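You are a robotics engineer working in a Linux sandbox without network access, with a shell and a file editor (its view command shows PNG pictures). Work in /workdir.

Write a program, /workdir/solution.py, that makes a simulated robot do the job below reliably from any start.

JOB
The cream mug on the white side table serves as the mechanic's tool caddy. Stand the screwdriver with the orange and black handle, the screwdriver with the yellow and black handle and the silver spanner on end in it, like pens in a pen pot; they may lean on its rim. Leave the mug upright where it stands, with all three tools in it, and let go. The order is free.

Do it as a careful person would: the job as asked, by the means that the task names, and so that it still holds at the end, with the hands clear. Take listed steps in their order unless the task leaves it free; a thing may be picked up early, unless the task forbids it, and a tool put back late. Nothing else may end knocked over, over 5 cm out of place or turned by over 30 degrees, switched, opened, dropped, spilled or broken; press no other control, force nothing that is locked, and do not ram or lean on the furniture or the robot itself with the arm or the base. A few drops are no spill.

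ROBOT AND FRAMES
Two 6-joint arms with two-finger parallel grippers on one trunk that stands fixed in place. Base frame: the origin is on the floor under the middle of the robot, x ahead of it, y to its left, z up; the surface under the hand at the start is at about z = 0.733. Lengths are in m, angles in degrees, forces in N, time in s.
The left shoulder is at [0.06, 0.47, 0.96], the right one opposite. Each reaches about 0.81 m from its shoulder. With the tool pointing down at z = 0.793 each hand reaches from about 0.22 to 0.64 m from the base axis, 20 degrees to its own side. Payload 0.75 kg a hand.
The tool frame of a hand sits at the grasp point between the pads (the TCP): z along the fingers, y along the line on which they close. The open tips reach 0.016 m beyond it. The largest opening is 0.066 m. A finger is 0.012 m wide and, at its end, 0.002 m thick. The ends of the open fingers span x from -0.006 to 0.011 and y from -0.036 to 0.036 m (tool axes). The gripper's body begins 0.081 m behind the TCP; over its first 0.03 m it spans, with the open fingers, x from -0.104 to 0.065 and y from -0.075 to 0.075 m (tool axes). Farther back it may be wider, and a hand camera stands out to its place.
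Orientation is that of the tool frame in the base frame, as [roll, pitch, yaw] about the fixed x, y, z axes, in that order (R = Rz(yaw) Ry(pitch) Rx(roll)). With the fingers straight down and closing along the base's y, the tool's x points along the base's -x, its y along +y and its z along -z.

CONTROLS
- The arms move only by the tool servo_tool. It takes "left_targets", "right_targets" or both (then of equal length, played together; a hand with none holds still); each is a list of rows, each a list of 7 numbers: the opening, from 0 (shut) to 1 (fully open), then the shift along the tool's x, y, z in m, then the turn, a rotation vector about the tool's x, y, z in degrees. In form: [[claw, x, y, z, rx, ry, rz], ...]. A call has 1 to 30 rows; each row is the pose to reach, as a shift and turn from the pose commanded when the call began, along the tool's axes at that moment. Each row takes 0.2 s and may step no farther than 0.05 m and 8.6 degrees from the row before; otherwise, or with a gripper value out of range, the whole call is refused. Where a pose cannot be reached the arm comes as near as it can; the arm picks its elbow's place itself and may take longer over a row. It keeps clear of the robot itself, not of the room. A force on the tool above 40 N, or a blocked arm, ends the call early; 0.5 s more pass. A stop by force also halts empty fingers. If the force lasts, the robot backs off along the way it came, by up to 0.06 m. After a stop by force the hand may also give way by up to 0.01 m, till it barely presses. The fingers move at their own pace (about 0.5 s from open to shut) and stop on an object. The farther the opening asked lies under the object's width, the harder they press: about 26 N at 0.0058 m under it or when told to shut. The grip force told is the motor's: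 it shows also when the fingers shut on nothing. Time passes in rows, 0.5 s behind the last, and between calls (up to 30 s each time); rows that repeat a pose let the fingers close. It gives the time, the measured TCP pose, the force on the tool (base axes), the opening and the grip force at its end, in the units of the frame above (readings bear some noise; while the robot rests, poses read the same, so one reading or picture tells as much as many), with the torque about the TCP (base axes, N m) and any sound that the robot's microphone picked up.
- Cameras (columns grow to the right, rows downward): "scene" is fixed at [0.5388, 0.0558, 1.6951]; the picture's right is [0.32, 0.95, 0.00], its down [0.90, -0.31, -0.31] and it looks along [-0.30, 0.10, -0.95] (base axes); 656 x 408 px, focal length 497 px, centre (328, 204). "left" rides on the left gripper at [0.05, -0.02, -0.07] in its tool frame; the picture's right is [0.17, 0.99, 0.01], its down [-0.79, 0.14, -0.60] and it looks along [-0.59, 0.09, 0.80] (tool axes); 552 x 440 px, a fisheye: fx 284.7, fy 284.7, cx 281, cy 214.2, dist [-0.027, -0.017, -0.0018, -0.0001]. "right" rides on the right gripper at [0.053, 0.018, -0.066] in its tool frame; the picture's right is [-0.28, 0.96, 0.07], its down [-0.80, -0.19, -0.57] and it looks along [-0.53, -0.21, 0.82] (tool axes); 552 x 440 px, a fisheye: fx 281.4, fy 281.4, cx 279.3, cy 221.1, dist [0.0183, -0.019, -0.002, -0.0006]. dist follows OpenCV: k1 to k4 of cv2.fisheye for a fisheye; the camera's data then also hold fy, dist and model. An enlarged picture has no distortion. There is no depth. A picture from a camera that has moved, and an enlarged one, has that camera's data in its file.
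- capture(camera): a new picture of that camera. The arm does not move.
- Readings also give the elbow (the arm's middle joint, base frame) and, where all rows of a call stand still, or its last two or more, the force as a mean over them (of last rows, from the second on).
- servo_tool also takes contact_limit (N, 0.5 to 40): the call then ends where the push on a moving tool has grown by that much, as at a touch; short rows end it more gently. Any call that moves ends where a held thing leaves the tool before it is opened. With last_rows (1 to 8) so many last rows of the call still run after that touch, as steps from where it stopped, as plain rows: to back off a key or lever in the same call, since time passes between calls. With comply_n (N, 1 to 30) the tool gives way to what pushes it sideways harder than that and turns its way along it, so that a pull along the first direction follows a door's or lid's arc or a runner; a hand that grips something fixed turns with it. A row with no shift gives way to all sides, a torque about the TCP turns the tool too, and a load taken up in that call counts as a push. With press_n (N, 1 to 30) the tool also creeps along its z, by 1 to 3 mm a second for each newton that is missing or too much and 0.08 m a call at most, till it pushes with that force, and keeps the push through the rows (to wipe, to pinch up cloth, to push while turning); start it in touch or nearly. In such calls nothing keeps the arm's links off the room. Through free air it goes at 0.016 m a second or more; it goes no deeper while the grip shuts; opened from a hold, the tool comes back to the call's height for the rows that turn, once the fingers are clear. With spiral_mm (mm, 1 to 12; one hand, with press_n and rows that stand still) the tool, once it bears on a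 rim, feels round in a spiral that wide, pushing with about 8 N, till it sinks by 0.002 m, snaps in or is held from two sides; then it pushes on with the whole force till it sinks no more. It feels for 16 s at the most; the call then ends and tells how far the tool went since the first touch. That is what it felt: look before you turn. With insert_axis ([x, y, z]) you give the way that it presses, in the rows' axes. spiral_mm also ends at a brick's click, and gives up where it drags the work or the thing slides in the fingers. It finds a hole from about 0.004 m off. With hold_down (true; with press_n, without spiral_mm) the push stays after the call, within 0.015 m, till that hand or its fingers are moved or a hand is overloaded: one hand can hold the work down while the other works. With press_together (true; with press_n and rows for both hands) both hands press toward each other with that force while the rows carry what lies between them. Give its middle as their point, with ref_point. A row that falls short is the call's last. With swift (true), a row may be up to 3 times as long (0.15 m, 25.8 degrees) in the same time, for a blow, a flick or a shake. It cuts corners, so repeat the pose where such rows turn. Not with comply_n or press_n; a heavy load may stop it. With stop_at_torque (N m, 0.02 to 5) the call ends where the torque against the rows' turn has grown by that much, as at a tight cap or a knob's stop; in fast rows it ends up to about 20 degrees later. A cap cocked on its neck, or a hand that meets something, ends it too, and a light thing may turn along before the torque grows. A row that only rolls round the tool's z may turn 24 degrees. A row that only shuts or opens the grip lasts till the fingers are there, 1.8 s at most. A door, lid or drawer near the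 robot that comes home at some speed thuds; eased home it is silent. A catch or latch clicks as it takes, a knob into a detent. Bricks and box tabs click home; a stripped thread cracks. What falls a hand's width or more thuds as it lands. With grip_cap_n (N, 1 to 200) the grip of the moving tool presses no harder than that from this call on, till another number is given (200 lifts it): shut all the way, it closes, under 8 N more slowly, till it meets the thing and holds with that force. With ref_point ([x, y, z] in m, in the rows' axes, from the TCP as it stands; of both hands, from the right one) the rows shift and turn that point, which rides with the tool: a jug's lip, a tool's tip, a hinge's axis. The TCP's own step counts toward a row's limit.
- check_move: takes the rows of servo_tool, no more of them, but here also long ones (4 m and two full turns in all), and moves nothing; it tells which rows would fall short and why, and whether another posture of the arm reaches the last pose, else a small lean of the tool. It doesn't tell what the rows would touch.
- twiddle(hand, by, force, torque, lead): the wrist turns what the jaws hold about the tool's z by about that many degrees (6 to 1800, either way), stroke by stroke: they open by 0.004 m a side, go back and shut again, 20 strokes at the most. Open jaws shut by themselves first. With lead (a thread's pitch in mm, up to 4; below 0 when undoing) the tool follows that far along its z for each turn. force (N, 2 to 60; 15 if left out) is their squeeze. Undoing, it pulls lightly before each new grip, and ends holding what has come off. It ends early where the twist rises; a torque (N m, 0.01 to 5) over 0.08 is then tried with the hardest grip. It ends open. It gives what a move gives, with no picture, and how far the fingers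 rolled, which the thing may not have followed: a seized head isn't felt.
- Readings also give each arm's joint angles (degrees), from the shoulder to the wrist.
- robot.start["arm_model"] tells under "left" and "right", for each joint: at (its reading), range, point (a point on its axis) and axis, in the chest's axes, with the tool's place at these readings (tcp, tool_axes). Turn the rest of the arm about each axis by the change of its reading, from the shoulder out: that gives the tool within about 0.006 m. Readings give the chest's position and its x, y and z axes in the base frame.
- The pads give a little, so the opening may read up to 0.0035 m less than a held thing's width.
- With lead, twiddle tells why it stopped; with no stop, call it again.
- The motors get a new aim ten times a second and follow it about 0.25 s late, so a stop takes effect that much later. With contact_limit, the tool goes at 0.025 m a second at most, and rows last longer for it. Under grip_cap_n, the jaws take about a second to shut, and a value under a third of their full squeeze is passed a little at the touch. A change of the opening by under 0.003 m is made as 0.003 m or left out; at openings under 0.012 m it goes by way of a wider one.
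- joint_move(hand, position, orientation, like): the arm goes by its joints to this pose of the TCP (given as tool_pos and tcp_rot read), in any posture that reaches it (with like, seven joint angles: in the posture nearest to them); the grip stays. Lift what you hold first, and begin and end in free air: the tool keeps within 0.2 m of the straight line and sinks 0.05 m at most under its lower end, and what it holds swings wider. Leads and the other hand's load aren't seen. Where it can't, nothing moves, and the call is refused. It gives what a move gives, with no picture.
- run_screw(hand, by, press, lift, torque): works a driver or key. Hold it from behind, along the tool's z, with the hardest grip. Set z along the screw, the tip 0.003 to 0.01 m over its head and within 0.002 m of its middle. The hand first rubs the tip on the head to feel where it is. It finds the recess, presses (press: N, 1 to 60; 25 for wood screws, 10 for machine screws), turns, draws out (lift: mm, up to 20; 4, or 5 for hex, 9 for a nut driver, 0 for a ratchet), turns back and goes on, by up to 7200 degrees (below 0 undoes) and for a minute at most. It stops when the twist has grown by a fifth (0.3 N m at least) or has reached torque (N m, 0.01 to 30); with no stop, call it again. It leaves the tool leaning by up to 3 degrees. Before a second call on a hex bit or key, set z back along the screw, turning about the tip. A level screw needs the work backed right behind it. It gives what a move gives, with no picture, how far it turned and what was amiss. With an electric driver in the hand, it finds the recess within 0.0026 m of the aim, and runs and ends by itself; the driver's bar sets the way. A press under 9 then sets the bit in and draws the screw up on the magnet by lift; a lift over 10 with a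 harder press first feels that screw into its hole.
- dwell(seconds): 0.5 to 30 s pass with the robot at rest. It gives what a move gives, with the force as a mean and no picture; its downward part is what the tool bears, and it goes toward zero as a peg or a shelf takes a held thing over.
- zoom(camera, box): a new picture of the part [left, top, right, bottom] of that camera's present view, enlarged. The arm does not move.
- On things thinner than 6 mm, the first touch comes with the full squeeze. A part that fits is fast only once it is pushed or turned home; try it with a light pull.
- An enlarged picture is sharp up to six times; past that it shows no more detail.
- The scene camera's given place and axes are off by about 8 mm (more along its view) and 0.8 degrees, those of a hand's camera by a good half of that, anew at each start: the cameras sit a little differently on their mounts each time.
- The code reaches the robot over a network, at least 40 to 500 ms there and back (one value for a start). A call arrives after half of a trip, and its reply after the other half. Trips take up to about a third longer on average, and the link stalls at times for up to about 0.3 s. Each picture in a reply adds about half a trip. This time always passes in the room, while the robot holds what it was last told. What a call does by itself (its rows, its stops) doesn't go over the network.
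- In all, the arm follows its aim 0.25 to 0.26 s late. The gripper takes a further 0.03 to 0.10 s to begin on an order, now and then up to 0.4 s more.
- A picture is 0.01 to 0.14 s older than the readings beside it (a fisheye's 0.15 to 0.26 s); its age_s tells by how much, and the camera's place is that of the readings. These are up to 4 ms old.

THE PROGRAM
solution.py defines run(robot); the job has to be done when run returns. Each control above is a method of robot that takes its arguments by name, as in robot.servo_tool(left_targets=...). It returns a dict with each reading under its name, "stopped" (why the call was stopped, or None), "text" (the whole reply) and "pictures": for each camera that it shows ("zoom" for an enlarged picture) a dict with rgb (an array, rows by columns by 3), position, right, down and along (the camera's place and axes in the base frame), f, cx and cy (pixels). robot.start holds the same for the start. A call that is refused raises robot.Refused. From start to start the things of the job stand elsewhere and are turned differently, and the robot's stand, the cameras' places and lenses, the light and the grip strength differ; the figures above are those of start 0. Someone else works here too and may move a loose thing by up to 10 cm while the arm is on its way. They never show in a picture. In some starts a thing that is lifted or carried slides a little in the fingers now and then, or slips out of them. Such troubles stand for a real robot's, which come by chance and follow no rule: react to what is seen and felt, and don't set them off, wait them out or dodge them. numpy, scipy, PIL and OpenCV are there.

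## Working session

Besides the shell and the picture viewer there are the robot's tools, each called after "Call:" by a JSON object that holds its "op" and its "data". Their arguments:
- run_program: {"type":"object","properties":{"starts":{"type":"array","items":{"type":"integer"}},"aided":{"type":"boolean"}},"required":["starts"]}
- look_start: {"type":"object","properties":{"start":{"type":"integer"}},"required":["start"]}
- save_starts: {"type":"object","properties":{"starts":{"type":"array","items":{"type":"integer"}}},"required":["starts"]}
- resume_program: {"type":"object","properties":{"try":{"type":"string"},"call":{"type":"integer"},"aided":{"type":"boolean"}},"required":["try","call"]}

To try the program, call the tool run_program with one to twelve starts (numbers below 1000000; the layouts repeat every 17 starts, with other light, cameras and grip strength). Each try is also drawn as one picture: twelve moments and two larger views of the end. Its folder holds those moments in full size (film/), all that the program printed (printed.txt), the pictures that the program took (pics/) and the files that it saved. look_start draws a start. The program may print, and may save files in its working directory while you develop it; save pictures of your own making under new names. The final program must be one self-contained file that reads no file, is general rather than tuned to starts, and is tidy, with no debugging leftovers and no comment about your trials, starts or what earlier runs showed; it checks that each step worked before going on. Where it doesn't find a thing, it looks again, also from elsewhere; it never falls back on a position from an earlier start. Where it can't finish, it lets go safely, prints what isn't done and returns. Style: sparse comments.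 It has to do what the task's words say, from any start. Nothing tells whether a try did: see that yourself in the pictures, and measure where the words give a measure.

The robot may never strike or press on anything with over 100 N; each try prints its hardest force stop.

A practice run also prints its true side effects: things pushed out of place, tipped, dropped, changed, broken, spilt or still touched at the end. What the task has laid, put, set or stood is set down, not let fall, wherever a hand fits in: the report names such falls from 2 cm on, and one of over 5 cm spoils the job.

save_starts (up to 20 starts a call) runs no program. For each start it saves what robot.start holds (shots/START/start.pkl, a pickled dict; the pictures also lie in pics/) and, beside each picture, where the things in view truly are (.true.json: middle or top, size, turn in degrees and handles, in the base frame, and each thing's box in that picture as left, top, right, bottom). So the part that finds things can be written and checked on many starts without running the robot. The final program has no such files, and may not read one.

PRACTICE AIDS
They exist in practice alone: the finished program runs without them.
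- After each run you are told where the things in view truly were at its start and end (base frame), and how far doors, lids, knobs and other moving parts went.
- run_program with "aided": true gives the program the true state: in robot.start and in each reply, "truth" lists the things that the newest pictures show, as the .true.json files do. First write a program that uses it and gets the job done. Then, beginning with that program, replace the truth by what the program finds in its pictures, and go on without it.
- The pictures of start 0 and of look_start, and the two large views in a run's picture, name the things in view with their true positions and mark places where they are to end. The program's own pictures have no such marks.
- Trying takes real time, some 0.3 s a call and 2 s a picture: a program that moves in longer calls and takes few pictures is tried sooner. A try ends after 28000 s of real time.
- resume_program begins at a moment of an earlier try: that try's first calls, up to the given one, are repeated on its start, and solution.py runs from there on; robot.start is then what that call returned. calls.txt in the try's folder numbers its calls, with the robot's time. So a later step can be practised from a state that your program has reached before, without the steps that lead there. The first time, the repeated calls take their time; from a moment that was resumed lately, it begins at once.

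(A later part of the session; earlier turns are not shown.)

```bash
cd /workdir && cat src/e_plan.py
```

```text
# ---------------------------------------------------------------- plans

LOOKS = (0.11, 0.02, -0.04)


@dataclass
class Grasp:
    """A pose of the hand in a lying tool's axes, with the fingertips on the table. May be a batch."""
    station: np.ndarray
    p: np.ndarray
    R: np.ndarray
    back: np.ndarray
    cost: np.ndarray
    direct: np.ndarray

    def __getitem__(self, i):
        return Grasp(*(part[i] for part in vars(self).values()))

    def pose(self, tool, above=0.0):
        return tool.end + apply(tool.axes, self.p + above * self.back), tool.axes @ self.R


def list_grasps(kind, stations, rolls):
    """The direct ones suit the mug: the tip will hang down, in sight of the hand's camera."""
    pitches, swings = (11, 4, 17, 23, 32, 42, -3, -13, -24, -35), (0, 180, 20, -20, 160, 200)
    station, pitch, roll, swing = np.transpose(list(itertools.product(stations, pitches, rolls, swings)))
    R = turn(X, roll) @ turn(Y, -pitch) @ turn(UP, swing) @ FINGERS_DOWN
    depth = ((R @ fingertips(kind.opening).T)[:, 2].min(1) + kind.axis_height) / -R[:, 2, 2]
    cost = ((pitch - 11) / 30) ** 2 + (roll / max(rolls) * 2) ** 2 + 0.5 * (swing > 90) + 2 * (swing % 180 != 0)
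    direct = (swing == 0) & (station == stations[0]) & (pitch > 0) & (pitch < 20) & (np.abs(roll) < 0.7 * max(rolls))
    return Grasp(station, station[:, None] * X + depth[:, None] * R[..., 2], R, turn(X, roll)[..., 2],
                 cost + 25 * np.abs(station - stations[0]), direct)


GRASPS = {DRIVER: list_grasps(DRIVER, (0.047, 0.063, 0.03, 0.087), (0, 8, -8, 16, -16, 23, -23, 30, -30)),
          SPANNER: list_grasps(SPANNER, (0.055, 0.08, 0.105, 0.13), (0, 4, -4, 8, -8))}
DIRECT = {kind: grasps[grasps.direct] for kind, grasps in GRASPS.items()}


def shortfall(value, enough, least):
    """0 from enough upward, rising to 1 at least, and infinite below that."""
    return np.where(value < least, np.inf, np.maximum((enough - value) / (enough - least), 0) ** 2)


def grasp_cost(world, hand, tool, grasp):
    """What each grasp of a lying tool costs; infinite where the hand cannot get there."""
    q = np.stack([inverse(hand, *grasp.pose(tool, above)) for above in (0, 0.04, 0.08)], -2)
    cost = grasp.cost + 2 * shortfall(joint_margin(q).min(-1), 14, 0)
    cost = np.where(np.ptp(q, axis=-2).max(-1) < 1, cost, np.inf)
    able = np.isfinite(cost)
    to_fixed, to_all = (world.clearance(hand, q[able], tool.kind.opening, skip=skip, on_table=True).min(-1)
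                        for skip in (list(world.lying), [tool.name]))
    cost[able] += np.where(to_fixed > 0.005, 3 * (np.maximum(0.03 - to_all, 0) / 0.023) ** 2, np.inf)
    return cost


def best_grasp(world, hand, tool, grasps):
    cost = grasp_cost(world, hand, tool, grasps)
    return grasps[world.choose(cost)], cost.min()


def plan_place(world, hand, tool, grasp, taker):
    """A free place on the table where hand can lay the tool and taker can best pick it up, and its cost."""
    x, y, yaw = np.mgrid[0.23:0.58:0.03, -0.3:0.56:0.035, -180:180:15].reshape(3, -1)
    places = flat_tool(tool.name, np.c_[x, y, 0 * x] + (tool.kind.length / 2 - 0.05) * heading(yaw), yaw, world.height)
    cost = 3 * shortfall(world.room_for(places), 0.065, 0.03) + grasp_cost(world, hand, places, grasp)
    places, cost = places[np.isfinite(cost)], cost[np.isfinite(cost)]
    if not len(cost):
        return None, np.inf
    swing = inverse(hand, *grasp.pose(places)) - inverse(hand, *grasp.pose(tool))
    later = grasp_cost(world, taker, places[:, None], DIRECT[tool.kind]).min(1)
    nearer = 6 + 10 * norm(places.at(0.05)[:, :2] - [0.34, 0.2 * SIDE[taker]])
    cost += np.minimum(later, nearer) + 0.1 * np.abs(swing).max(1) + norm(places.at(0.1) - tool.at(0.1))
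    return places[world.choose(cost)], cost.min()


def plan_relay(world, tool, taker):
    """The cost, hand and grasp for moving a tool to a better place."""
    options = []
    for hand in HANDS:
        grasps = GRASPS[tool.kind]
        cost = grasp_cost(world, hand, tool, grasps)
        for camera_side in (grasps.R[:, 0, 0] < 0, grasps.R[:, 0, 0] > 0):
            i = world.choose(np.where(camera_side, cost, np.inf))
            if camera_side[i] and np.isfinite(cost[i]):
                options.append((cost[i] + plan_place(world, hand, tool, grasps[i], taker)[1], hand, grasps[i]))
    return min(options, key=lambda o: o[0], default=(np.inf, None, None))


@dataclass
class Insertion:
    """A way into the mug: the hand's axes, the way the tool leans, and the tip's place on the floor."""
    R: np.ndarray
    lean: np.ndarray
    foot: np.ndarray

    def tip(self, above_rim):
        """The tip's place, from the mug's base."""
        share = np.interp(above_rim, (-MUG_DEPTH, LOOKS[2], LOOKS[1]), (1, 0.88, 0.12))
        return share * self.foot + (MUG_HEIGHT + above_rim) * UP

    def tcp(self, held, above_rim):
        return self.tip(above_rim) - apply(self.R, held.tip)

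    def outcome(self, name, mug):
        rest = (MUG_INNER - KINDS[name].radius(0.095)) * self.lean + MUG_HEIGHT * UP
        return leaning_tool(name, mug + 1.35 * self.foot + MUG_FLOOR * UP, mug + rest)


def frame(first, second):
    second = unit(second - (second * first).sum(-1, keepdims=True) * first)
    return np.stack([first, second, np.cross(first, second)], -1)


def plan_insertion(world, hand, held):
    """The best way into the mug for a tool held like this, and its cost."""
    sways = range(-90, 91, 15) if held.kind is DRIVER else range(-45, 46, 15)
    azimuth, sway, skew = np.transpose(list(itertools.product(range(-180, 180, 10), sways, range(-54, 55, 27))))
    lean, tilt = heading(azimuth + sway), np.radians(held.kind.lean)
    R = frame(-np.cos(tilt) * UP - np.sin(tilt) * lean, heading(azimuth)) @ frame(held.axis, UP).T
    ways = Insertion(R, lean, -0.022 * heading(azimuth + sway + skew))

    p = np.stack([world.mug + ways.tcp(held, above) for above in (*LOOKS, -0.065, -MUG_DEPTH)], 1)
    p = np.concatenate([p, p[:, -1:] - 0.06 * R[:, None, :, 2]], 1)
    q = inverse(hand, p, R[:, None])
    cost = 3 * shortfall(joint_margin(q).min(1), 22, 3) + np.where(np.ptp(q, axis=1).max(1) < 1.2, 0, np.inf)
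    cost += 3 * shortfall(world.clearance(hand, q, 0.05, skip=["mug", *world.standing]).min(1), 0.06, 0.02)
    cost += 12 * shortfall(world.clearance(hand, q, 0.05, skip=["mug"]).min(1), 0.03, -0.01)
    centres, radii = held.carried_to(p[:, :-1], R[:, None]).balls(40)
    tips = np.stack([world.mug + ways.tip(above) for above in np.linspace(LOOKS[1], -MUG_DEPTH, 15)], 1)
    for other in world.standing.values():
        cost += 4 * shortfall((other.distance(centres) - radii).min((1, 2)), 0.008, -0.04)
        # A tip that lands on the spanner's flat slides down it and shoves the mug.
        cost += (20 if other.kind is SPANNER else 3) * shortfall(other.distance(tips).min(1), 0.014, -0.02)
    cost += 0.6 * (sway / max(sways)) ** 2 + (skew / 90) ** 2
    for other in world.lying.values():
        if other.name != held.name:
            cost += 3 * shortfall(norm((world.mug + 0.075 * lean - other.at(0.05))[:, :2]), 0.16, 0)
    i = world.choose(cost)
    return Insertion(R[i], lean[i], ways.foot[i]), cost.min()


def plan_step(world, tool, relays):
    """The hand and grasp for a lying tool, and the hand that it is first to be laid ready for, if any."""
    usual = tool.seen_from(*DIRECT[tool.kind][0].pose(tool))
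    into_mug = {hand: plan_insertion(world, hand, usual)[1] for hand in HANDS}
    grasps = {hand: best_grasp(world, hand, tool, DIRECT[tool.kind]) for hand in HANDS}
    taker = min(HANDS, key=lambda hand: into_mug[hand] + min(grasps[hand][1], 1.5 + 2 * relays))
    if not np.isfinite(into_mug[taker]):
        return None
    grasp, cost = grasps[taker]
    if cost > 2 + 2 * relays:
        relay_cost, hand, relay_grasp = plan_relay(world, tool, taker)
        if relay_cost < cost:
            return hand, relay_grasp, taker
    return (taker, grasp, None) if np.isfinite(cost) else None


def plan_hover(world, hand, tool, grasp):
    """Joint angles above a grasp from which the hand's camera sees the whole tool, if there is room for that."""
    p, R = grasp.pose(tool, 0.08)
    shift = (tool.seen_from(p, R).at(tool.kind.length / 2)[0] + 0.04) * R[:, 0] * [1, 1, 0]
    part, rise = np.transpose(list(itertools.product((1, 0.5, 0), np.arange(0, 0.13, 0.02))))
    q = inverse(hand, p + part[:, None] * shift + rise[:, None] * UP, R)
    room = np.minimum(world.clearance(hand, q, FULL_OPENING, skip=[tool.name]), 0.04)
    margin = np.minimum(joint_margin(q), 20)
    able = (margin > -3) & (np.abs(q - inverse(hand, p, R)).max(1) < 1)
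    return q[np.where(able, room + 0.001 * margin + 0.01 * part - 0.05 * rise, -1).argmax()]


def plan_sightings(world, arm, p, R):
    """Joint angles near a pose above the mug that show it to the camera: between the fingers, then past them."""
    rim = world.mug + MUG_HEIGHT * UP
    slit = R @ np.cross(UP, arm.camera + 0.01 * X)
    sideways = unit(R[:, 1] * [1, 1, 0])
    shift = slit @ (rim - p - R @ arm.camera) / (slit @ sideways)
    between = inverse(arm.hand, p + np.linspace(shift, 0, 8)[:, None] * sideways, R)
    between = between[np.minimum(joint_margin(between), 3).argmax()]

    nodded = R @ turn(Y, np.arange(-60, 1, 5))
    eye, ray = p + nodded @ arm.camera, nodded @ [-0.3, -0.25 * SIDE[arm.hand], 1]
    shift = rim - eye - ray * (rim - eye)[:, 2:] / np.minimum(ray[:, 2:], -0.1)
    past = inverse(arm.hand, p + shift, nodded)
    cost = (10 * norm(shift) + shortfall(joint_margin(past), 10, 0)
            + shortfall(world.clearance(arm.hand, past, arm.width, arm.held), 0.03, 0.005))
    return between, past[cost.argmin()] if np.isfinite(cost.min()) else between
```

```bash
cd /workdir && cat src/f_job.py; cat dev/wrap.py dev/build.sh
```

```text
# ---------------------------------------------------------------- the job

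OUTLOOKS = ((0.33, 0.4, 0), (0.35, 0.12, -25), (0.47, 0.25, -150))


def check(stopped):
    if stopped:
        raise Setback(stopped)


class Job:
    def __init__(self, robot):
        self.robot, self.world = robot, World()
        self.arms = {hand: Arm(robot, hand) for hand in HANDS}
        self.whites = {}
        self.seen_in_mug = set()
        self.attempts = dict.fromkeys(KINDS, 0)
        self.relays = dict.fromkeys(KINDS, 0)

    def view(self, camera, over_table=False):
        picture = self.robot.capture(camera=camera)["pictures"][camera]
        view = View(picture, None if over_table else self.whites[camera])
        self.whites[camera] = view.white
        if camera in self.arms:
            self.arms[camera].place_camera(view)
        else:
            view.move(self.world.scene_error)
        return view

    def close_up(self, camera, view, middle, radius):
        half = np.minimum(radius * view.focal[0] / norm(middle - view.eye), view.size / 2)
        centre = np.clip(view.project(middle), half, view.size - half)
        box = [int(v) for v in (*(centre - half), *(centre + half))]
        near = View(self.robot.zoom(camera=camera, box=box)["pictures"]["zoom"], view.white)
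        near.move(view.moved)
        return near

    def park(self, but=None):
        for arm in self.arms.values():
            if arm is not but and np.abs(arm.q - arm.parking).max() > 0.15:
                check(arm.follow(route(self.world, arm, arm.parking)))

    def travel(self, arm, q):
        self.park(but=arm)
        if arm.held is None:
            arm.opening = FULL_OPENING
        check(arm.follow(route(self.world, arm, q)))

    def outlooks(self):
        """Views of the table: the scene camera's, then the hands' from several places."""
        self.world.overview = self.view("scene", over_table=True)
        yield "scene", self.world.overview
        for hand, (x, y, yaw) in itertools.product(HANDS, OUTLOOKS):
            p = np.array([x, SIDE[hand] * y, self.world.height + 0.28])
            self.travel(self.arms[hand], inverse(hand, p, turn(UP, SIDE[hand] * yaw) @ FINGERS_DOWN))
            yield hand, self.view(hand, over_table=True)

    def survey(self):
        """Find the mug and each tool, on the table or in the mug."""
        world = self.world
        self.park()
        missing, world.lying, self.seen_in_mug = ["mug", *KINDS], {}, set()
        for camera, view in self.outlooks():
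            mug, match = find_mug(view, world.height)
            near = self.close_up(camera, view, mug + 0.11 * UP, 0.125) if match > 0.3 else None
            if near and "mug" in missing:
                rim = view.on_plane(view.project(mug + MUG_HEIGHT * UP), world.height + MUG_HEIGHT)
                world.mug, world.mug_handle = rim - MUG_HEIGHT * UP, find_handle(near, mug)
                missing.remove("mug")
            missing = [name for name in missing if name == "mug" or not self.locate(name, view, near, mug)]
            if not missing:
                return
        print("Not found:", ", ".join(missing))
        if "mug" in missing:
            raise Setback("the mug is not seen standing upright")

    def locate(self, name, view, near, mug):
        world, kind = self.world, KINDS[name]
        lying, on_table = find_lying(view, name, world.height)
        standing, in_mug = find_standing(near, name, mug) if near else (None, 0)
        if on_table > max(kind.sure_match, in_mug):
            world.lying[name] = flat_tool(name, lying.at(kind.length / 2), bearing(lying.axis), world.height)
            world.standing.pop(name, None)
            return True
        if in_mug > kind.sure_match:
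            world.standing[name] = standing.shifted(world.mug - mug)
        if in_mug > kind.likely_match and name in world.standing:
            self.seen_in_mug.add(name)
        return name in self.seen_in_mug

    def close_in(self, arm, tool, grasp):
        """Bring the open fingers just over a lying tool in two looks; returns it as seen, and levelled."""
        self.travel(arm, plan_hover(self.world, arm.hand, tool, grasp))
        thickness = 2 * tool.kind.axis_height
        for first, reach, above in ((True, [0.045, 0.045, 0.025, 10, 7], 0.022 + 0.7 * thickness),
                                    (False, [0.014, 0.014, 0.012, 5, 7], 0.011 + 0.6 * thickness)):
            view = self.view(arm.hand, over_table=first)
            seen, match = refit_tool(view, tool, grasp.station, reach, [0.02, 0.02, 0.1, 0.02, 0.05], True)
            if match < 0.8 * tool.kind.sure_match:
                raise Setback(f"the {tool.name} is not where it was")
            tool = seen.turned_to(turn(UP, bearing(seen.axis)) @ turn(Y, tool.kind.droop), grasp.station)
            arm.opening = FULL_OPENING if first else tool.kind.opening
            arm.way_out = grasp.pose(tool, 0.07)
            level = (arm.p - grasp.pose(tool)[0])[2] - 0.015
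            if level > 0.06:
                check(arm.line(*grasp.pose(tool, level)))
            check(arm.line(*grasp.pose(tool, above)))
        return seen, tool

    def pick(self, arm, expected, grasp):
        world, name = self.world, expected.name
        seen, tool = self.close_in(arm, expected, grasp)
        up = tool.axes @ grasp.back
        arm.line(*grasp.pose(tool, 0.011), speed=0.04)
        arm.press(-up, 3, 12)
        if (arm.p - grasp.pose(tool)[0]) @ up > 0.015:
            raise Setback(f"the fingers did not get round the {name}")
        table = arm.p[2] + (fingertips(arm.width) @ arm.R[2]).min()
        arm.grip(0.0, rows=5)
        if abs(arm.width - 2 * tool.kind.radius(grasp.station)) > 0.006:
            raise Setback(f"the fingers missed the {name}")

        # The pads have centred the tool and squared it up.
        held = seen.seen_from(arm.p, arm.R)
        held = held.turned_to(frame(unit(held.axis * [1, 0, 1]), np.sign(held.axes[1, 1]) * Y), grasp.station)
        arm.held, arm.grasp = held.shifted(-held.end[1] * Y), grasp
        del world.lying[name]
        drift = np.clip(0.5 * (tool.at(grasp.station) - expected.at(grasp.station)), -0.015, 0.015)
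        world.correct(np.r_[drift[:2], np.clip(table - world.height, -0.012, 0.012)])

        overhang = PLATE_FRONT + 0.025 - min(tool.end[0], tool.tip[0])
        if overhang > 0:
            check(arm.line(arm.p + 0.012 * UP))
            check(arm.line(arm.p + overhang * X))
        check(arm.line(arm.p + 0.04 * UP))
        arm.way_out = None

    def look_at_held(self, arm):
        """See how the tool now lies in the fingers; returns the view."""
        view, held = self.view(arm.hand), arm.held.carried_to(arm.p, arm.R)
        view.mask_finger(arm.p, arm.R, arm.width)
        seen, match = refit_tool(view, held, arm.grasp.station, held.kind.play, [0.03, 0.06, 0.06, 0.06, 0.1], False)
        if match < held.kind.held_match - 0.01 * self.world.setbacks:
            raise Setback(f"the {held.name} lies askew in the fingers")
        arm.held = seen.seen_from(arm.p, arm.R)
        return view

    def lay_down(self, arm, taker):
        world, grasp = self.world, arm.grasp
        place, _ = plan_place(world, arm.hand, arm.held.carried_to(arm.p, arm.R), grasp, taker)
        if place is None:
            raise Setback("there is no room on the table")
        self.travel(arm, inverse(arm.hand, *grasp.pose(place, 0.06)))
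        arm.way_out = grasp.pose(place, 0.06)
        check(arm.line(*grasp.pose(place, 0.015)))
        arm.press(-UP, 3, 12)
        arm.grip(place.kind.opening)
        arm.held, world.lying[place.name] = None, place
        self.withdraw(arm)

    def sight_mug(self, arm, way):
        fix = MugFix(self.world.mug)
        between, past = plan_sightings(self.world, arm, *fix.pose(way, arm.held, LOOKS[0]))
        self.travel(arm, between)
        if not fix.look(self.look_at_held(arm), arm.p, enough=0.2):
            self.travel(arm, past)
            if not fix.look(self.look_at_held(arm), arm.p):
                raise Setback("the mug is not where it was")
            self.travel(arm, between)
        return fix

    def insert(self, arm):
        world, name = self.world, arm.held.name
        self.look_at_held(arm)
        way, cost = plan_insertion(world, arm.hand, arm.held)
        if not np.isfinite(cost):
            raise Setback("the mug is out of reach")
        fix = self.sight_mug(arm, way)
        arm.way_out = fix.pose(way, arm.held, LOOKS[0] - 0.01)
        check(arm.line(*arm.way_out))
        for above in LOOKS[1:]:
            check(arm.line(*fix.pose(way, arm.held, above), speed=0.05))
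            if not fix.look(self.look_at_held(arm), arm.p) or (above < 0 and fix.off_axis(arm) > MUG_RADIUS):
                raise Setback(f"the mug is not under the {name}")
            check(arm.line(*fix.pose(way, arm.held, above - 0.006), speed=0.04))
        check(arm.line(*fix.pose(way, arm.held, 0.012 - MUG_DEPTH), speed=0.03))
        check(arm.press(-UP, 2, 8))
        self.look_at_held(arm)
        if fix.off_axis(arm) > MUG_RADIUS + 0.005 or (arm.p - fix.pose(way, arm.held, -MUG_DEPTH)[0])[2] > 0.025:
            raise Setback(f"the {name} did not reach the mug's floor")
        arm.grip(min(arm.width + 0.03, FULL_OPENING), rows=8)
        arm.held, world.standing[name] = None, way.outcome(name, world.mug)
        arm.way_out = arm.p - 0.06 * arm.R[:, 2], arm.R
        self.withdraw(arm)

    def withdraw(self, arm):
        way_out, arm.way_out = arm.way_out, None
        if way_out:
            if arm.held is None and arm.opening == 0:
                arm.grip(min(arm.width + 0.03, FULL_OPENING))
            check(arm.line(*way_out, speed=0.05))

    def free_hands(self):
        for arm in self.arms.values():
            self.withdraw(arm)
            if arm.held is not None:
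                self.lay_down(arm, arm.hand)

    def advance(self):
        """Put the next tool into the mug, or move it to where it can be picked up for that."""
        world = self.world
        for name in sorted(world.lying, key=lambda name: (self.attempts[name] // 5, list(KINDS).index(name))):
            step = plan_step(world, world.lying[name], self.relays[name])
            if step is None:
                continue
            hand, grasp, taker = step
            self.attempts[name] += 1
            self.pick(self.arms[hand], world.lying[name], grasp)
            if taker:
                self.lay_down(self.arms[hand], taker)
                self.relays[name] += 1
            else:
                self.relays[name] = 0
                self.insert(self.arms[hand])
                world.setbacks = 0
            return
        raise Setback("no further tool is within reach")

    def attempt(self, step):
        try:
            step()
        except (Setback, self.robot.Refused) as trouble:
            print("Setback:", trouble)
            self.world.setbacks += 1
            return False
        return True

    def work(self):
        vain_searches = 0
        while self.world.setbacks < 10 and vain_searches < 2:
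            if self.attempt(self.free_hands) and self.attempt(self.survey):
                if len(self.seen_in_mug) == len(KINDS) or sum(self.attempts.values()) > 24:
                    break
                if self.world.lying:
                    self.attempt(self.advance)
                else:
                    vain_searches += 1
        for step in (self.free_hands, self.park):
            any(self.attempt(step) for _ in range(3))
        left = [name for name in KINDS if name not in self.seen_in_mug]
        print("Not done: not seen in the mug: " + ", ".join(left) if left else "All three tools stand in the mug.")


def run(robot):
    Job(robot).work()


# ======== development instrumentation
import pickle,time,inspect,traceback,functools
np.set_printoptions(precision=4,suppress=True,linewidth=200)
LOG=open('log.txt','w');REC=[];ST={'clock':0,'truth':None,'job':None,'F':None}
def log(*a): print('%6.1f'%ST['clock'],*a,file=LOG,flush=True)
def mm(v): return np.round(np.asarray(v)*1000,1)
def where():
    return '/'.join(f.function for f in inspect.stack(0)[::-1] if f.function in vars(Job) and f.function not in('work','advance','view','attempt','outlooks','close_in','sight_mug','look_at_held'))
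def show_truth(T):
    mug=[t for t in T if t['name']=='rod pot']
    if not mug: return
    m=np.array(mug[0]['top']);o='      TRUE mug %s'%mm(m)
    for t in T:
        if t['name'] in('rod pot','mug'): continue
        c=np.array(t['centre'])
        if norm(c[:2]-m[:2])<0.16 and c[2]>m[2]+0.025:
            if 'screw' in t['name']: d=unit(c-np.array(t['handles'][0]));L=0.102
            else: d=-(heading(t['yaw'])*abs(np.cos(np.radians(t['tilt'])))+UP*np.sin(np.radians(t['tilt'])));L=0.087
            o+=' | %s tip %s lean %.0f to %.0f'%(t['name'][:3],mm(c+L*d-m-(L>0.1)*0.01*np.cos(np.radians(t['tilt']))*UP).round().astype(int),np.degrees(np.arccos(-d[2])),bearing(-d))
    log(o)
class Proxy:
    def __init__(s,r): s._r=r;s.start=r.start;s.Refused=r.Refused
    def __getattr__(s,k):
        f=getattr(s._r,k)
        def g(**kw):
            try: r=f(**kw)
            except s.Refused as e: log('REFUSED',k,e);raise
            if r.get('clock') is not None: ST['clock']=r['clock']
            T=r.pop('truth',None)
            if k in('capture','zoom'):
                job=ST['job'];arm=job.arms.get(kw['camera']);pic=dict(next(iter(r['pictures'].values())))
                pic['rgb']=cv2.imencode('.png',pic['rgb'])[1]
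                REC.append(dict(i=len(REC),tag=where(),kind=k,cam=kw['camera'],pic=pic,truth=T,clock=ST['clock'],white=job.whites.get(kw['camera']),
                    arm=arm and dict(p=arm.p,R=arm.R,q=arm.q,width=arm.width,held=arm.held and (arm.held.name,arm.held.end,arm.held.axes)),
                    mug=job.world.mug,standing={n:(t.end,t.axes) for n,t in job.world.standing.items()},fits=[]))
                log('  pic',len(REC)-1,REC[-1]['tag'],k,kw['camera'])
                if T and k=='capture' and 'pick' not in REC[-1]['tag']: show_truth(T)
            else:
                ST['F']=r
                if r.get('stopped'): log('  STOP',k,r['stopped'][:150])
            return r
        return g
def patch(owner,name,after=None,before=None):
    f=owner[name] if isinstance(owner,dict) else getattr(owner,name)
    def g(*a,**k):
        if before: before(*a,**k)
        r=f(*a,**k)
        if after: after(r,*a,**k)
        return r
    if isinstance(owner,dict): owner[name]=g
    else: setattr(owner,name,g)
def desc(g):
    z=g.R[:,2];return 's%.3f %s pitch %.0f roll %.0f sw %.0f'%(g.station,'A' if g.R[0,0]<0 else 'B',np.degrees(np.arcsin(z[0])),np.degrees(np.arctan2(z[1],-z[2])),np.degrees(np.arcsin(g.R[0,1])))
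def a_line(r,arm,p,R=None,**k): log('  line',arm.hand,mm(p),'err',mm(arm.p-p),'q',np.degrees(arm.q).round().astype(int),'F',ST['F'][arm.hand+'_wrist_force'],'w',arm.width)
patch(Arm,'line',a_line)
patch(Arm,'grip',lambda r,arm,*a,**k:log('  grip',a,arm.width,'z',mm(arm.p[2])))
patch(Job,'travel',lambda r,job,arm,q,*a,**k:log('  travel',arm.hand,np.degrees(q).round().astype(int),'err',mm(arm.p-forward(arm.hand,q)[0]),'w',arm.width))
def a_refit(r,view,guess,about,*a,**k):
    t,v=r[:2];REC[-1]['fits'].append(('tool',t.name,t.end,t.axes,v,guess.end,guess.axes));A=REC[-1]['arm']
    h=t.seen_from(A['p'],A['R']) if A else t
    log('    fit %s %.2f'%(t.name[:6],v),'moved',mm((t.at(about)-guess.at(about))@guess.axes),'hand',mm(h.at(about)),'tip',mm(h.tip))
patch(globals(),'refit_tool',a_refit)
def a_lying(r,view,name,*a): t,v=r;REC[-1-(REC[-1]['kind']=='zoom')]['fits'].append(('tool',t.name,t.end,t.axes,v,None,None));log('    lying %s %.2f'%(name[:6],v),mm(t.at(t.kind.length/2)),'%.0f'%bearing(t.axis))
patch(globals(),'find_lying',a_lying)
patch(globals(),'find_mug',lambda r,*a,**k:(REC[-1]['fits'].append(('mug',r[0],r[1],None)),log('    mug %.2f'%r[1],mm(r[0]))))
patch(globals(),'find_handle',lambda r,*a:log('    handle',r is not None and round(bearing(r))))
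patch(globals(),'search',lambda r,*a,**k:ST.update(val=r[1]))
def a_look(v,fix,view,tcp,*a,**k):
    v=ST['val']
    x=np.r_[tcp+fix.tilt(fix.state)@(fix.state[:3]-tcp),fix.state[3:]];REC[-1]['fits'].append(('mug2',x,v,ST['old'],fix.state));log('    rim %.2f'%v,'change',mm(fix.state[:3]-ST['old'][:3]),'rim',mm(fix.state[:3]),'tilt',fix.state[3:].round(1))
patch(Job,'view',lambda v,*a,**k:REC[-1].update(moved=v.moved,white=v.white))
patch(Job,'close_up',lambda v,*a,**k:REC[-1].update(moved=v.moved,white=v.white))
def a_stand(r,view,name,*a): t,v=r;REC[-1]['fits'].append(('tool',t.name,t.end,t.axes,v,None,None)) if v>t.kind.sure_match else 0;log('    standing %s %.2f'%(name[:6],v),'lean %.0f to %.0f'%(np.degrees(np.arccos(-t.axis[2])),bearing(-t.axis)))
patch(globals(),'find_standing',a_stand)
patch(MugFix,'off_axis',lambda r,*a:log('    off axis',mm(r)))
patch(World,'correct',lambda r,w,s:log('  correct',mm(s)))
patch(Arm,'press',lambda r,arm,*a:log('  press moved',mm(arm.p-ST['p0']),'F',ST['F'][arm.hand+'_wrist_force'],'z',mm(arm.p[2])),lambda arm,*a:ST.update(p0=arm.p))
patch(MugFix,'look',a_look,lambda fix,*a,**k:ST.update(old=fix.state))
patch(Job,'pick',before=lambda job,arm,t,g:log('PICK',arm.hand,t.name,desc(g)))
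patch(Job,'lay_down',before=lambda job,arm,*a:log('LAY',arm.hand))
patch(Job,'insert',before=lambda job,arm,*a:log('INSERT',arm.hand))
patch(Job,'survey',before=lambda job,*a:log('SURVEY'))
patch(globals(),'plan_insertion',lambda r,w,h,*a:'insert' in where() and log('  way cost %.1f az %.0f lean %.0f'%(r[1],bearing(r[0].R[:,2]),bearing(r[0].lean)),'entry tip',mm(r[0].tip(0.02)-0.007*UP),'seated tip',mm(r[0].tip(-MUG_DEPTH)-0.007*UP)))
patch(Setback,'__init__',before=lambda s,*a:log('SETBACK',*a,where()))
patch(Job,'__init__',lambda r,job,*a:ST.update(job=job))
run0=run
def run(robot):
    t0=time.time();ST['aided']=robot.start.pop('truth',None) is not None
    try: run0(Proxy(robot))
    except BaseException: log(traceback.format_exc());raise
    finally: pickle.dump(REC,open('log.pkl','wb'));log('real',round(time.time()-t0))
#!/bin/bash
cd /workdir
python - "$1" <<'P'
import glob,sys
s='\n\n\n'.join(open(f).read().strip() for f in sorted(glob.glob('src/*.py')))+'\n'
if sys.argv[1]!='final': s+=open('dev/wrap.py').read()
open('solution.py','w').write(s);compile(s,'solution.py','exec');print(len(s.splitlines()),'lines')
P
```

```bash
cd /workdir && cp -r src tmp/src_012; tail -30 tmp/s0.txt; echo ----; cat tmp/t7.py; echo ----; cat tmp/t4.py; echo ----; cat tmp/t10.py; echo ---; cat dev/t_plan.py; echo ---; cat dev/common.py; cat dev/ed.py; cat dev/ins.py
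```

```text
010_start106 17 scene yel 0.77 0.77 0.47 0.47
010_start106 17 scene ora 0.77 0.78 0.47 0.47
010_start106 26 scene yel 0.53 0.53 0.87 0.87
010_start106 26 scene ora 0.78 0.78 0.61 0.61
010_start106 30 scene yel 0.53 0.53 0.87 0.87
010_start106 30 scene ora 0.78 0.78 0.61 0.61
010_start106 39 scene yel 0.48 0.48 0.8 0.80
010_start106 39 scene ora 0.44 0.44 0.76 0.82
010_start108 0 scene yel 0.8 0.80 0.38 0.38
010_start108 0 scene ora 0.77 0.77 0.38 0.38
010_start108 4 scene yel 0.81 0.81 0.39 0.39
010_start108 4 scene ora 0.77 0.77 0.39 0.39
010_start108 13 scene yel 0.8 0.80 0.5 0.50
010_start108 13 scene ora 0.77 0.77 0.5 0.50
010_start108 22 scene yel 0.53 0.53 0.88 0.88
010_start108 22 scene ora 0.77 0.77 0.6 0.60
010_start108 31 scene yel 0.3 0.30 0.85 0.85
010_start108 31 scene ora 0.53 0.52 0.85 0.85
010_start110 0 scene yel 0.8 0.80 0.39 0.39
010_start110 0 scene ora 0.8 0.80 0.39 0.39
010_start110 8 scene yel 0.8 0.80 0.4 0.40
010_start110 8 scene ora 0.8 0.80 0.4 0.40
010_start110 19 scene yel 0.8 0.80 0.53 0.53
010_start110 19 scene ora 0.8 0.79 0.53 0.53
010_start110 28 scene yel 0.54 0.54 0.71 0.83
010_start110 28 scene ora 0.8 0.80 0.63 0.63
010_start110 32 scene yel 0.53 0.53 0.7 0.82
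010_start110 32 scene ora 0.79 0.79 0.63 0.63
010_start110 41 scene yel 0.44 0.44 0.66 0.78
010_start110 41 scene ora 0.43 0.43 0.81 0.81
----
exec(open('/workdir/dev/ana.py').read())
ims=[]
for d in sorted(glob.glob('/workdir/runs/008_*')+glob.glob('/workdir/runs/010_*')):
    R=load(d.split('/')[-1]);o=''
    for a,r in zip(R,R[1:]):
        A=r['arm']
        if r['tag']!='insert' or a['tag']=='insert': continue
        w=World();w.mug=r['mug'];w.height=w.mug[2];w.standing={n:Tool(n,*t) for n,t in r['standing'].items()}
        held=Tool(*A['held']);way,c=plan_insertion(w,r['cam'],held)
        pic=pic_of(r);v=View(pic,r['white'])
        class arm: hand=r['cam'];camera=(v.eye-A['p'])@A['R'];width=A['width']
        arm.held=held;p=w.mug+way.tcp(held,LOOKS[0])
        q=plan_sightings(w,arm,p,way.R)[1];p2,R2,_=forward(arm.hand,q)
        o+=' | %s nod %2.0f shift %3.0f m%3.0f dq %3.0f'%(held.name[0],np.degrees(Rotation.from_matrix(way.R.T@R2).magnitude()),1000*norm(p2-p),joint_margin(q),np.degrees(np.abs(q-inverse(arm.hand,p,way.R)).max()))
        im=pic['rgb'].copy();dots(im,v,A['p']+(w.mug+MUG_HEIGHT*UP+MUG_RADIUS*RIM-p2)@R2@A['R'].T,(255,0,255),3)
        if '010' in d and held.name[0]!='y': ims.append((d[-3:],im))
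    print(d[-12:],o)
montage(ims[:28],7,'/workdir/tmp/a.png',w=280,h=224)
----
exec(open('/workdir/dev/ana.py').read())
for d in sorted(glob.glob('/workdir/runs/008_*')+glob.glob('/workdir/runs/010_*')):
    R=load(d.split('/')[-1]);o=''
    for a,r in zip(R,R[1:]):
        A=r['arm']
        if r['tag']!='insert' or a['tag']=='insert' or 'screw' not in A['held'][0] or 'spanner' not in r['standing']: continue
        w=World();w.mug=r['mug'];w.height=w.mug[2];w.standing={n:Tool(n,*t) for n,t in r['standing'].items()}
        held=Tool(*A['held']);way,c=plan_insertion(w,r['cam'],held)
        hs=np.linspace(0.02,-MUG_DEPTH,30);P=np.array([w.mug+way.tip(h) for h in hs])
        q=inverse(r['cam'],np.array([w.mug+way.tcp(held,h) for h in (0.11,0,-MUG_DEPTH)]),way.R)
        o+=' | c%.1f tip %s m%2.0f gap %2.0f'%(c,[round(1000*t.distance(P).min()) for t in w.standing.values()],joint_margin(q).min(),1000*w.clearance(r['cam'],q,0.05,skip=['mug']).min())
    print(d[-12:],o)
----
import re,glob,numpy as np
rows=[]
for d in sorted(glob.glob('runs/00[678]_*')+glob.glob('runs/01*_*')):
    L=open(d+'/log.txt').read().splitlines();mode=None
    for i,l in enumerate(L):
        if 'PICK' in l: mode=l
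        if 'INSERT' in l or 'LAY' in l: mode=None
        if 'press moved' in l and mode and 'line' in L[i-1] and 'grip' in L[i+1]:
            f=lambda s:[np.array(x.replace(',',' ').split(),float) for x in re.findall(r'\[(.*?)\]',s)]
            p,e,q,F0=f(L[i-1]);m,F1=f(l)
            w=float(L[i+1].split()[3]);r=np.hypot(p[0]-60,abs(p[1]-(470 if 'left' in mode else -470)))
            rows.append((r,q[1],q[2],q[4],F0[2],F1[2],m[2]+e[2],w*1000,'spanner' in mode,d[5:]))
rows.sort()
for r in rows[:22]: print('r %3.0f q %3.0f %3.0f %3.0f F %4.1f %4.1f sunk %5.1f w %4.1f %s %s'%r)
A=np.array([r[:9] for r in rows],float)
for lo in range(150,700,50):
    s=A[(A[:,0]>=lo)&(A[:,0]<lo+50)]
    if len(s): print(lo,len(s),np.median(s[:,4:7],0).round(1),s[:,6].max().round(1),'spanner w',np.sort(s[s[:,8]>0,7])[:6])
---
exec(open('/workdir/dev/common.py').read())
def desc(g):
    z=g.R[:,2];return 's%.3f %s pitch %.0f roll %.0f sw %.0f'%(g.station,'A' if g.R[0,0]<0 else 'B',np.degrees(np.arcsin(z[0])),np.degrees(np.arctan2(z[1],-z[2])),np.degrees(np.arcsin(g.R[0,1])))
for i in range(int(sys.argv[1]),int(sys.argv[2])):
    s=pickle.load(open(f'shots/{i}/start.pkl','rb'));w=truth_world(json.load(open(f'shots/{i}/pics/000_scene.true.json'))['things'])
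    w.overview=View(s['pictures']['scene'])
    m=(w.overview.layers['table']>0.5).astype(np.uint8);m=cv2.morphologyEx(m,cv2.MORPH_OPEN,np.ones((9,9)));c=max(cv2.findContours(m,0,2)[0],key=cv2.contourArea)
    w.overview.layers['table']=cv2.fillConvexPoly(np.zeros(m.shape,np.float32),cv2.convexHull(c),1.0)
    print('layout',i,'mug',w.mug[:2])
    t0=time.time()
    for n in KINDS:
        for step in range(4):
            t=w.lying[n];std=DIRECT[t.kind][0]
            ins={h:plan_insertion(w,h,t.seen_from(*std.pose(t)))[1] for h in HANDS}
            gs={h:best_grasp(w,h,t,DIRECT[t.kind]) for h in HANDS}
            h=min(HANDS,key=lambda h:ins[h]+min(gs[h][1],4));g,c=gs[h]
            if c>2:
                rc,rh,rg=plan_relay(w,t,h)
                if rc<c:
                    pl,pc=plan_place(w,rh,t,rg,h);print('   ',n[:6],'relay',rh,desc(rg),'cost %.1f+%.1f (direct %.1f)'%(rc-pc,pc,c),t.at(0.05)[:2],'%.0f'%bearing(t.axis),'->',pl.at(0.05)[:2],'%.0f'%bearing(pl.axis));w.lying[n]=pl;continue
            if not np.isfinite(c): print('   ',n,'STUCK');break
            held=t.seen_from(*g.pose(t));way,ic=plan_insertion(w,h,held)
            q=inverse(h,w.mug+way.tcp(held,-MUG_DEPTH),way.R);cs,rs=held.carried_to(w.mug+way.tcp(held,-MUG_DEPTH),way.R).balls(40)
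            print('   ',n[:6],'direct',h,desc(g),'cost %.1f | ins %.1f az %.0f lean %.0f aside %.0f'%(c,ic,bearing(way.R[:,2]),bearing(way.lean),norm(way.aside)*1000),np.degrees(q).round(),'gap %.0f'%(1000*w.clearance(h,q,0.05,skip=['mug'])),[round(1000*(o.distance(cs)-rs).min()) for o in w.standing.values()])
            del w.lying[n];w.standing[n]=way.outcome(n,w.mug);break
    print('    %.1fs'%(time.time()-t0))
---
import sys,pickle,json,time,glob
sys.path.insert(0,'/workdir/dev')
from mont import montage
for f in sorted(glob.glob('/workdir/src/*.py')): exec(compile(open(f).read(),f,'exec'))
np.set_printoptions(precision=4,suppress=True,linewidth=200)
def truth_world(T):
    w=World();names=iter(['yellow screwdriver','orange screwdriver'])
    for t in T:
        if t['name']=='rod pot': w.mug=np.array(t['top'])-0.007*UP;w.height=w.mug[2];w.mug_handle=heading(t['yaw'])
    for t in T:
        if t['name']=='spanner': w.lying['spanner']=flat_tool('spanner',np.array(t['centre']),t['yaw']+180,w.height)
        if 'screw' in t['name']: n=next(names);w.lying[n]=flat_tool(n,np.array(t['centre']),t['yaw'],w.height)
    return w
def dots(im,v,P,c=(0,255,0),r=1):
    for u in v.project(P).reshape(-1,2):
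        if np.abs(u).max()<5000: cv2.circle(im,tuple(np.round(u*4).astype(int)),r*4,c,-1,cv2.LINE_AA,2)
def draw_tool(im,v,t,c=(0,255,0),r=1):
    if t.kind is SPANNER: dots(im,v,t.end+np.vstack([SPANNER_BODY[0],SPANNER_HOLE[0],SPANNER_JAW[0]])@t.axes.T,c,r)
    else:
        s=np.linspace(0,0.204,35);sd=unit(np.cross(t.axis,v.eye-t.end))
        for k in (1,-1): dots(im,v,t.along(s)+k*DRIVER.radius(s)[:,None]*sd,c,r)
def draw_mug(im,v,m,c=(0,255,0),r=1): dots(im,v,m+0.094*UP+MUG_INNER*RIM,c,r)
def wrap(a): return (a+180)%360-180
def edit(f,*pairs):
    s=open('/workdir/'+f).read()
    for a,b in pairs:
        assert s.count(a)==1,(f,a,s.count(a))
        s=s.replace(a,b)
    open('/workdir/'+f,'w').write(s)
import sys,re,glob,numpy as np
for d in sorted(sum([glob.glob('runs/'+a+'_*') for a in sys.argv[1:]],[]),key=lambda s:(s[:8],int(s.split('start')[1]))):
    L=open(d+'/log.txt').read().splitlines()
    for i,l in enumerate(L):
        if 'INSERT' not in l: continue
        j=next((k for k in range(i,len(L)) if 'SURVEY' in L[k]),len(L))
        seg=L[i-1:j]
        fits=[re.search(r'fit (\w+) ([-\d.]+).*tip \[(.*)\]',x) for x in seg if ' fit ' in x]
        rims=[re.search(r'rim ([-\d.]+) change \[(.*?)\].*tilt \[(.*)\]',x) for x in seg if ' rim ' in x]
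        way=[re.search(r'cost (\S+) az (\S+) lean (\S+)',x) for x in seg if 'way cost' in x]
        print(d[5:].replace('start',''),l.split()[2][0],fits[0][1][:3],'sway %4d'%((int(way[0][3])-int(way[0][2])+180)%360-180) if way else '','fit',' '.join(f[2] for f in fits),'tipz',' '.join('%3.0f'%float(f[3].split()[2]) for f in fits),'| rim',' '.join(r[1] for r in rims),'| chg',' '.join('%2.0f'%np.linalg.norm(np.array(r[2].split(),float)) for r in rims),'| tilt',' '.join('(%s)'%','.join(r[3].split()) for r in rims),' '.join('!'+x[15:60] for x in seg if 'SETBACK' in x))
```

```bash
cd /workdir && diff tmp/src_010 src | head -150; grep 104 tmp/s0.txt; awk '$7>0.55 && $7<0.72 {print}' tmp/s0.txt | head -50
```

```text
diff tmp/src_010/b_world.py src/b_world.py
127c127
<         return (costs - 0.25 * np.clip(self.setbacks - 1, 0, 4) * self.rng.gumbel(size=len(costs))).argmin()
---
>         return (costs - 0.12 * np.clip(self.setbacks - 1, 0, 4) * self.rng.gumbel(size=len(costs))).argmin()
diff tmp/src_010/d_view.py src/d_view.py
308c308,309
<         middle = points + kind.radius(station) * heading(bearings + side) + (kind.length / 2 - station) * heading(bearings + flip)
---
>         on_axis = points + kind.radius(station) * heading(bearings + side)
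>         middle = on_axis + (kind.length / 2 - station) * heading(bearings + flip)
322c323
<         outside = np.maximum(np.maximum(norm(foot), norm(rest)) - MUG_INNER, 0)
---
>         outside = np.maximum(np.maximum(norm(foot) - MUG_INNER, norm(rest) - MUG_RADIUS), 0)
332c333,334
<     x, value = search(match, scatter(np.full(4, MUG_INNER), 12000), [0.004, 0.004, 0.002, 0.002], [0.003, 0.0015, 0.0008], 5)
---
>     guesses = scatter(np.full(4, MUG_INNER), 12000)
>     x, value = search(match, guesses, [0.004, 0.004, 0.002, 0.002], [0.003, 0.0015, 0.0008], 5)
392c394
<     def look(self, view, tcp):
---
>     def look(self, view, tcp, enough=0.12):
405c407
<         if value > 0.12:
---
>         if value > enough:
diff tmp/src_010/e_plan.py src/e_plan.py
30c30
<     direct = (swing == 0) & (station == stations[0]) & (pitch > 0) & (pitch < 25) & (np.abs(roll) < 0.7 * max(rolls))
---
>     direct = (swing == 0) & (station == stations[0]) & (pitch > 0) & (pitch < 20) & (np.abs(roll) < 0.7 * max(rolls))
92c92
<     """A way into the mug: the hand's axes, the way the tool leans, and how far it passes the middle."""
---
>     """A way into the mug: the hand's axes, the way the tool leans, and the tip's place on the floor."""
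95c95
<     aside: np.ndarray
---
>     foot: np.ndarray
99,100c99,100
<         sunk = np.clip((LOOKS[1] - above_rim) / (LOOKS[1] + MUG_DEPTH), 0, 1)
<         return self.aside - (0.002 + 0.019 * sunk) * self.lean + (MUG_HEIGHT + above_rim) * UP
---
>         share = np.interp(above_rim, (-MUG_DEPTH, LOOKS[2], LOOKS[1]), (1, 0.88, 0.12))
>         return share * self.foot + (MUG_HEIGHT + above_rim) * UP
107c107
<         return leaning_tool(name, mug + self.aside - 0.03 * self.lean + MUG_FLOOR * UP, mug + self.aside + rest)
---
>         return leaning_tool(name, mug + 1.35 * self.foot + MUG_FLOOR * UP, mug + rest)
118c118
<     azimuth, sway, aside = np.transpose(list(itertools.product(range(-180, 180, 10), sways, (0, 0.009, -0.009))))
---
>     azimuth, sway, skew = np.transpose(list(itertools.product(range(-180, 180, 10), sways, range(-54, 55, 27))))
121c121
<     ways = Insertion(R, lean, aside[:, None] * np.cross(UP, lean))
---
>     ways = Insertion(R, lean, -0.022 * heading(azimuth + sway + skew))
129a130
>     tips = np.stack([world.mug + ways.tip(above) for above in np.linspace(LOOKS[1], -MUG_DEPTH, 15)], 1)
132c133,135
<     cost += 0.6 * (sway / max(sways)) ** 2 + 20 * np.abs(aside)
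---
>         # A tip that lands on the spanner's flat slides down it and shoves the mug.
>         cost += (20 if other.kind is SPANNER else 3) * shortfall(other.distance(tips).min(1), 0.014, -0.02)
>     cost += 0.6 * (sway / max(sways)) ** 2 + (skew / 90) ** 2
137c140
<     return Insertion(R[i], lean[i], ways.aside[i]), cost.min()
---
>     return Insertion(R[i], lean[i], ways.foot[i]), cost.min()
168,169c171,173
< def plan_sighting(world, arm, p, R, further):
<     """Joint angles near a pose above the mug at which the camera sees the mug between the fingers."""
---
> def plan_sightings(world, arm, p, R):
>     """Joint angles near a pose above the mug that show it to the camera: between the fingers, then past them."""
>     rim = world.mug + MUG_HEIGHT * UP
172,176c176,186
<     shift = slit @ (world.mug + MUG_HEIGHT * UP - p - R @ arm.camera) / (slit @ sideways) + further
<     q = inverse(arm.hand, p + np.linspace(shift, 0, 8)[:, None] * sideways, R)
<     return q[np.minimum(joint_margin(q), 3).argmax()]
< 
< 
---
>     shift = slit @ (rim - p - R @ arm.camera) / (slit @ sideways)
>     between = inverse(arm.hand, p + np.linspace(shift, 0, 8)[:, None] * sideways, R)
>     between = between[np.minimum(joint_margin(between), 3).argmax()]
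> 
>     nodded = R @ turn(Y, np.arange(-60, 1, 5))
>     eye, ray = p + nodded @ arm.camera, nodded @ [-0.3, -0.25 * SIDE[arm.hand], 1]
>     shift = rim - eye - ray * (rim - eye)[:, 2:] / np.minimum(ray[:, 2:], -0.1)
>     past = inverse(arm.hand, p + shift, nodded)
>     cost = (10 * norm(shift) + shortfall(joint_margin(past), 10, 0)
>             + shortfall(world.clearance(arm.hand, past, arm.width, arm.held), 0.03, 0.005))
>     return between, past[cost.argmin()] if np.isfinite(cost.min()) else between
diff tmp/src_010/f_job.py src/f_job.py
163,167c163,170
<         for further in (0, 0.025, -0.025):
<             self.travel(arm, plan_sighting(self.world, arm, *fix.pose(way, arm.held, LOOKS[0]), further))
<             if fix.look(self.look_at_held(arm), arm.p):
<                 return fix
<         raise Setback("the mug is not where it was")
---
>         between, past = plan_sightings(self.world, arm, *fix.pose(way, arm.held, LOOKS[0]))
>         self.travel(arm, between)
>         if not fix.look(self.look_at_held(arm), arm.p, enough=0.2):
>             self.travel(arm, past)
>             if not fix.look(self.look_at_held(arm), arm.p):
>                 raise Setback("the mug is not where it was")
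>             self.travel(arm, between)
>         return fix
180c183
<             if not fix.look(self.look_at_held(arm), arm.p) or (above < 0 and fix.off_axis(arm) > MUG_INNER):
---
>             if not fix.look(self.look_at_held(arm), arm.p) or (above < 0 and fix.off_axis(arm) > MUG_RADIUS):
010_start104 0 scene yel 0.78 0.78 0.38 0.38
010_start104 0 scene ora 0.8 0.80 0.38 0.38
010_start104 4 scene yel 0.77 0.77 0.37 0.37
010_start104 4 scene ora 0.8 0.80 0.37 0.37
010_start104 13 scene yel 0.78 0.78 0.48 0.48
010_start104 13 scene ora 0.8 0.80 0.48 0.48
010_start104 17 scene yel 0.78 0.78 0.47 0.47
010_start104 17 scene ora 0.8 0.80 0.47 0.47
010_start104 26 scene yel 0.56 0.56 0.83 0.83
010_start104 26 scene ora 0.8 0.80 0.57 0.57
010_start104 30 scene yel 0.56 0.56 0.83 0.83
010_start104 30 scene ora 0.81 0.81 0.58 0.58
010_start104 39 scene yel 0.38 0.38 0.83 0.83
010_start104 39 scene ora 0.5 0.50 0.61 0.73
010_start104 45 right ora 0.34 0.34 0.34 0.34
010_start104 47 right ora 0.41 0.41 0.32 0.32
010_start104 49 scene yel 0.38 0.38 0.82 0.82
010_start104 49 scene ora 0.49 0.49 0.6 0.72
010_start104 55 right ora 0.33 0.34 0.34 0.34
010_start104 57 right ora 0.4 0.40 0.3 0.32
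008_start0 14 scene yel 0.83 0.82 0.59 0.59
008_start0 14 scene ora 0.82 0.82 0.59 0.59
008_start0 24 scene yel 0.84 0.84 0.57 0.56
008_start0 33 scene ora 0.83 0.83 0.58 0.60
008_start0 38 scene ora 0.82 0.82 0.6 0.60
008_start11 23 scene ora 0.81 0.81 0.59 0.59
008_start11 28 scene ora 0.81 0.80 0.58 0.58
008_start11 32 scene ora 0.81 0.80 0.58 0.58
008_start13 9 scene yel 0.8 0.80 0.57 0.57
008_start13 9 scene ora 0.81 0.80 0.57 0.58
008_start13 32 scene ora 0.52 0.51 0.68 0.82
008_start15 16 scene yel 0.79 0.79 0.59 0.58
008_start15 16 scene ora 0.75 0.75 0.59 0.58
008_start15 25 scene ora 0.75 0.75 0.6 0.60
008_start15 30 scene ora 0.77 0.76 0.6 0.59
008_start2 18 scene yel 0.82 0.82 0.58 0.57
008_start2 18 scene ora 0.8 0.80 0.58 0.57
008_start2 27 scene ora 0.8 0.79 0.58 0.58
008_start2 32 scene ora 0.8 0.80 0.57 0.57
008_start5 28 scene ora 0.85 0.84 0.58 0.58
008_start5 33 scene ora 0.85 0.85 0.58 0.58
010_start100 13 scene yel 0.76 0.76 0.58 0.58
010_start100 13 scene ora 0.74 0.74 0.58 0.58
010_start100 22 scene yel 0.5 0.50 0.6 0.60
010_start100 22 scene ora 0.74 0.74 0.57 0.57
010_start100 24 left yel 0.36 0.35 0.61 0.61
010_start100 35 scene yel 0.36 0.36 0.67 0.62
010_start102 26 scene ora 0.78 0.78 0.56 0.56
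010_start104 26 scene ora 0.8 0.80 0.57 0.57
010_start104 30 scene ora 0.81 0.81 0.58 0.58
010_start104 39 scene ora 0.5 0.50 0.61 0.73
010_start104 49 scene ora 0.49 0.49 0.6 0.72
010_start106 26 scene ora 0.78 0.78 0.61 0.61
010_start106 30 scene ora 0.78 0.78 0.61 0.61
010_start108 22 scene ora 0.77 0.77 0.6 0.60
010_start110 28 scene yel 0.54 0.54 0.71 0.83
010_start110 28 scene ora 0.8 0.80 0.63 0.63
010_start110 32 scene yel 0.53 0.53 0.7 0.82
010_start110 32 scene ora 0.79 0.79 0.63 0.63
010_start110 41 scene yel 0.44 0.44 0.66 0.78
```

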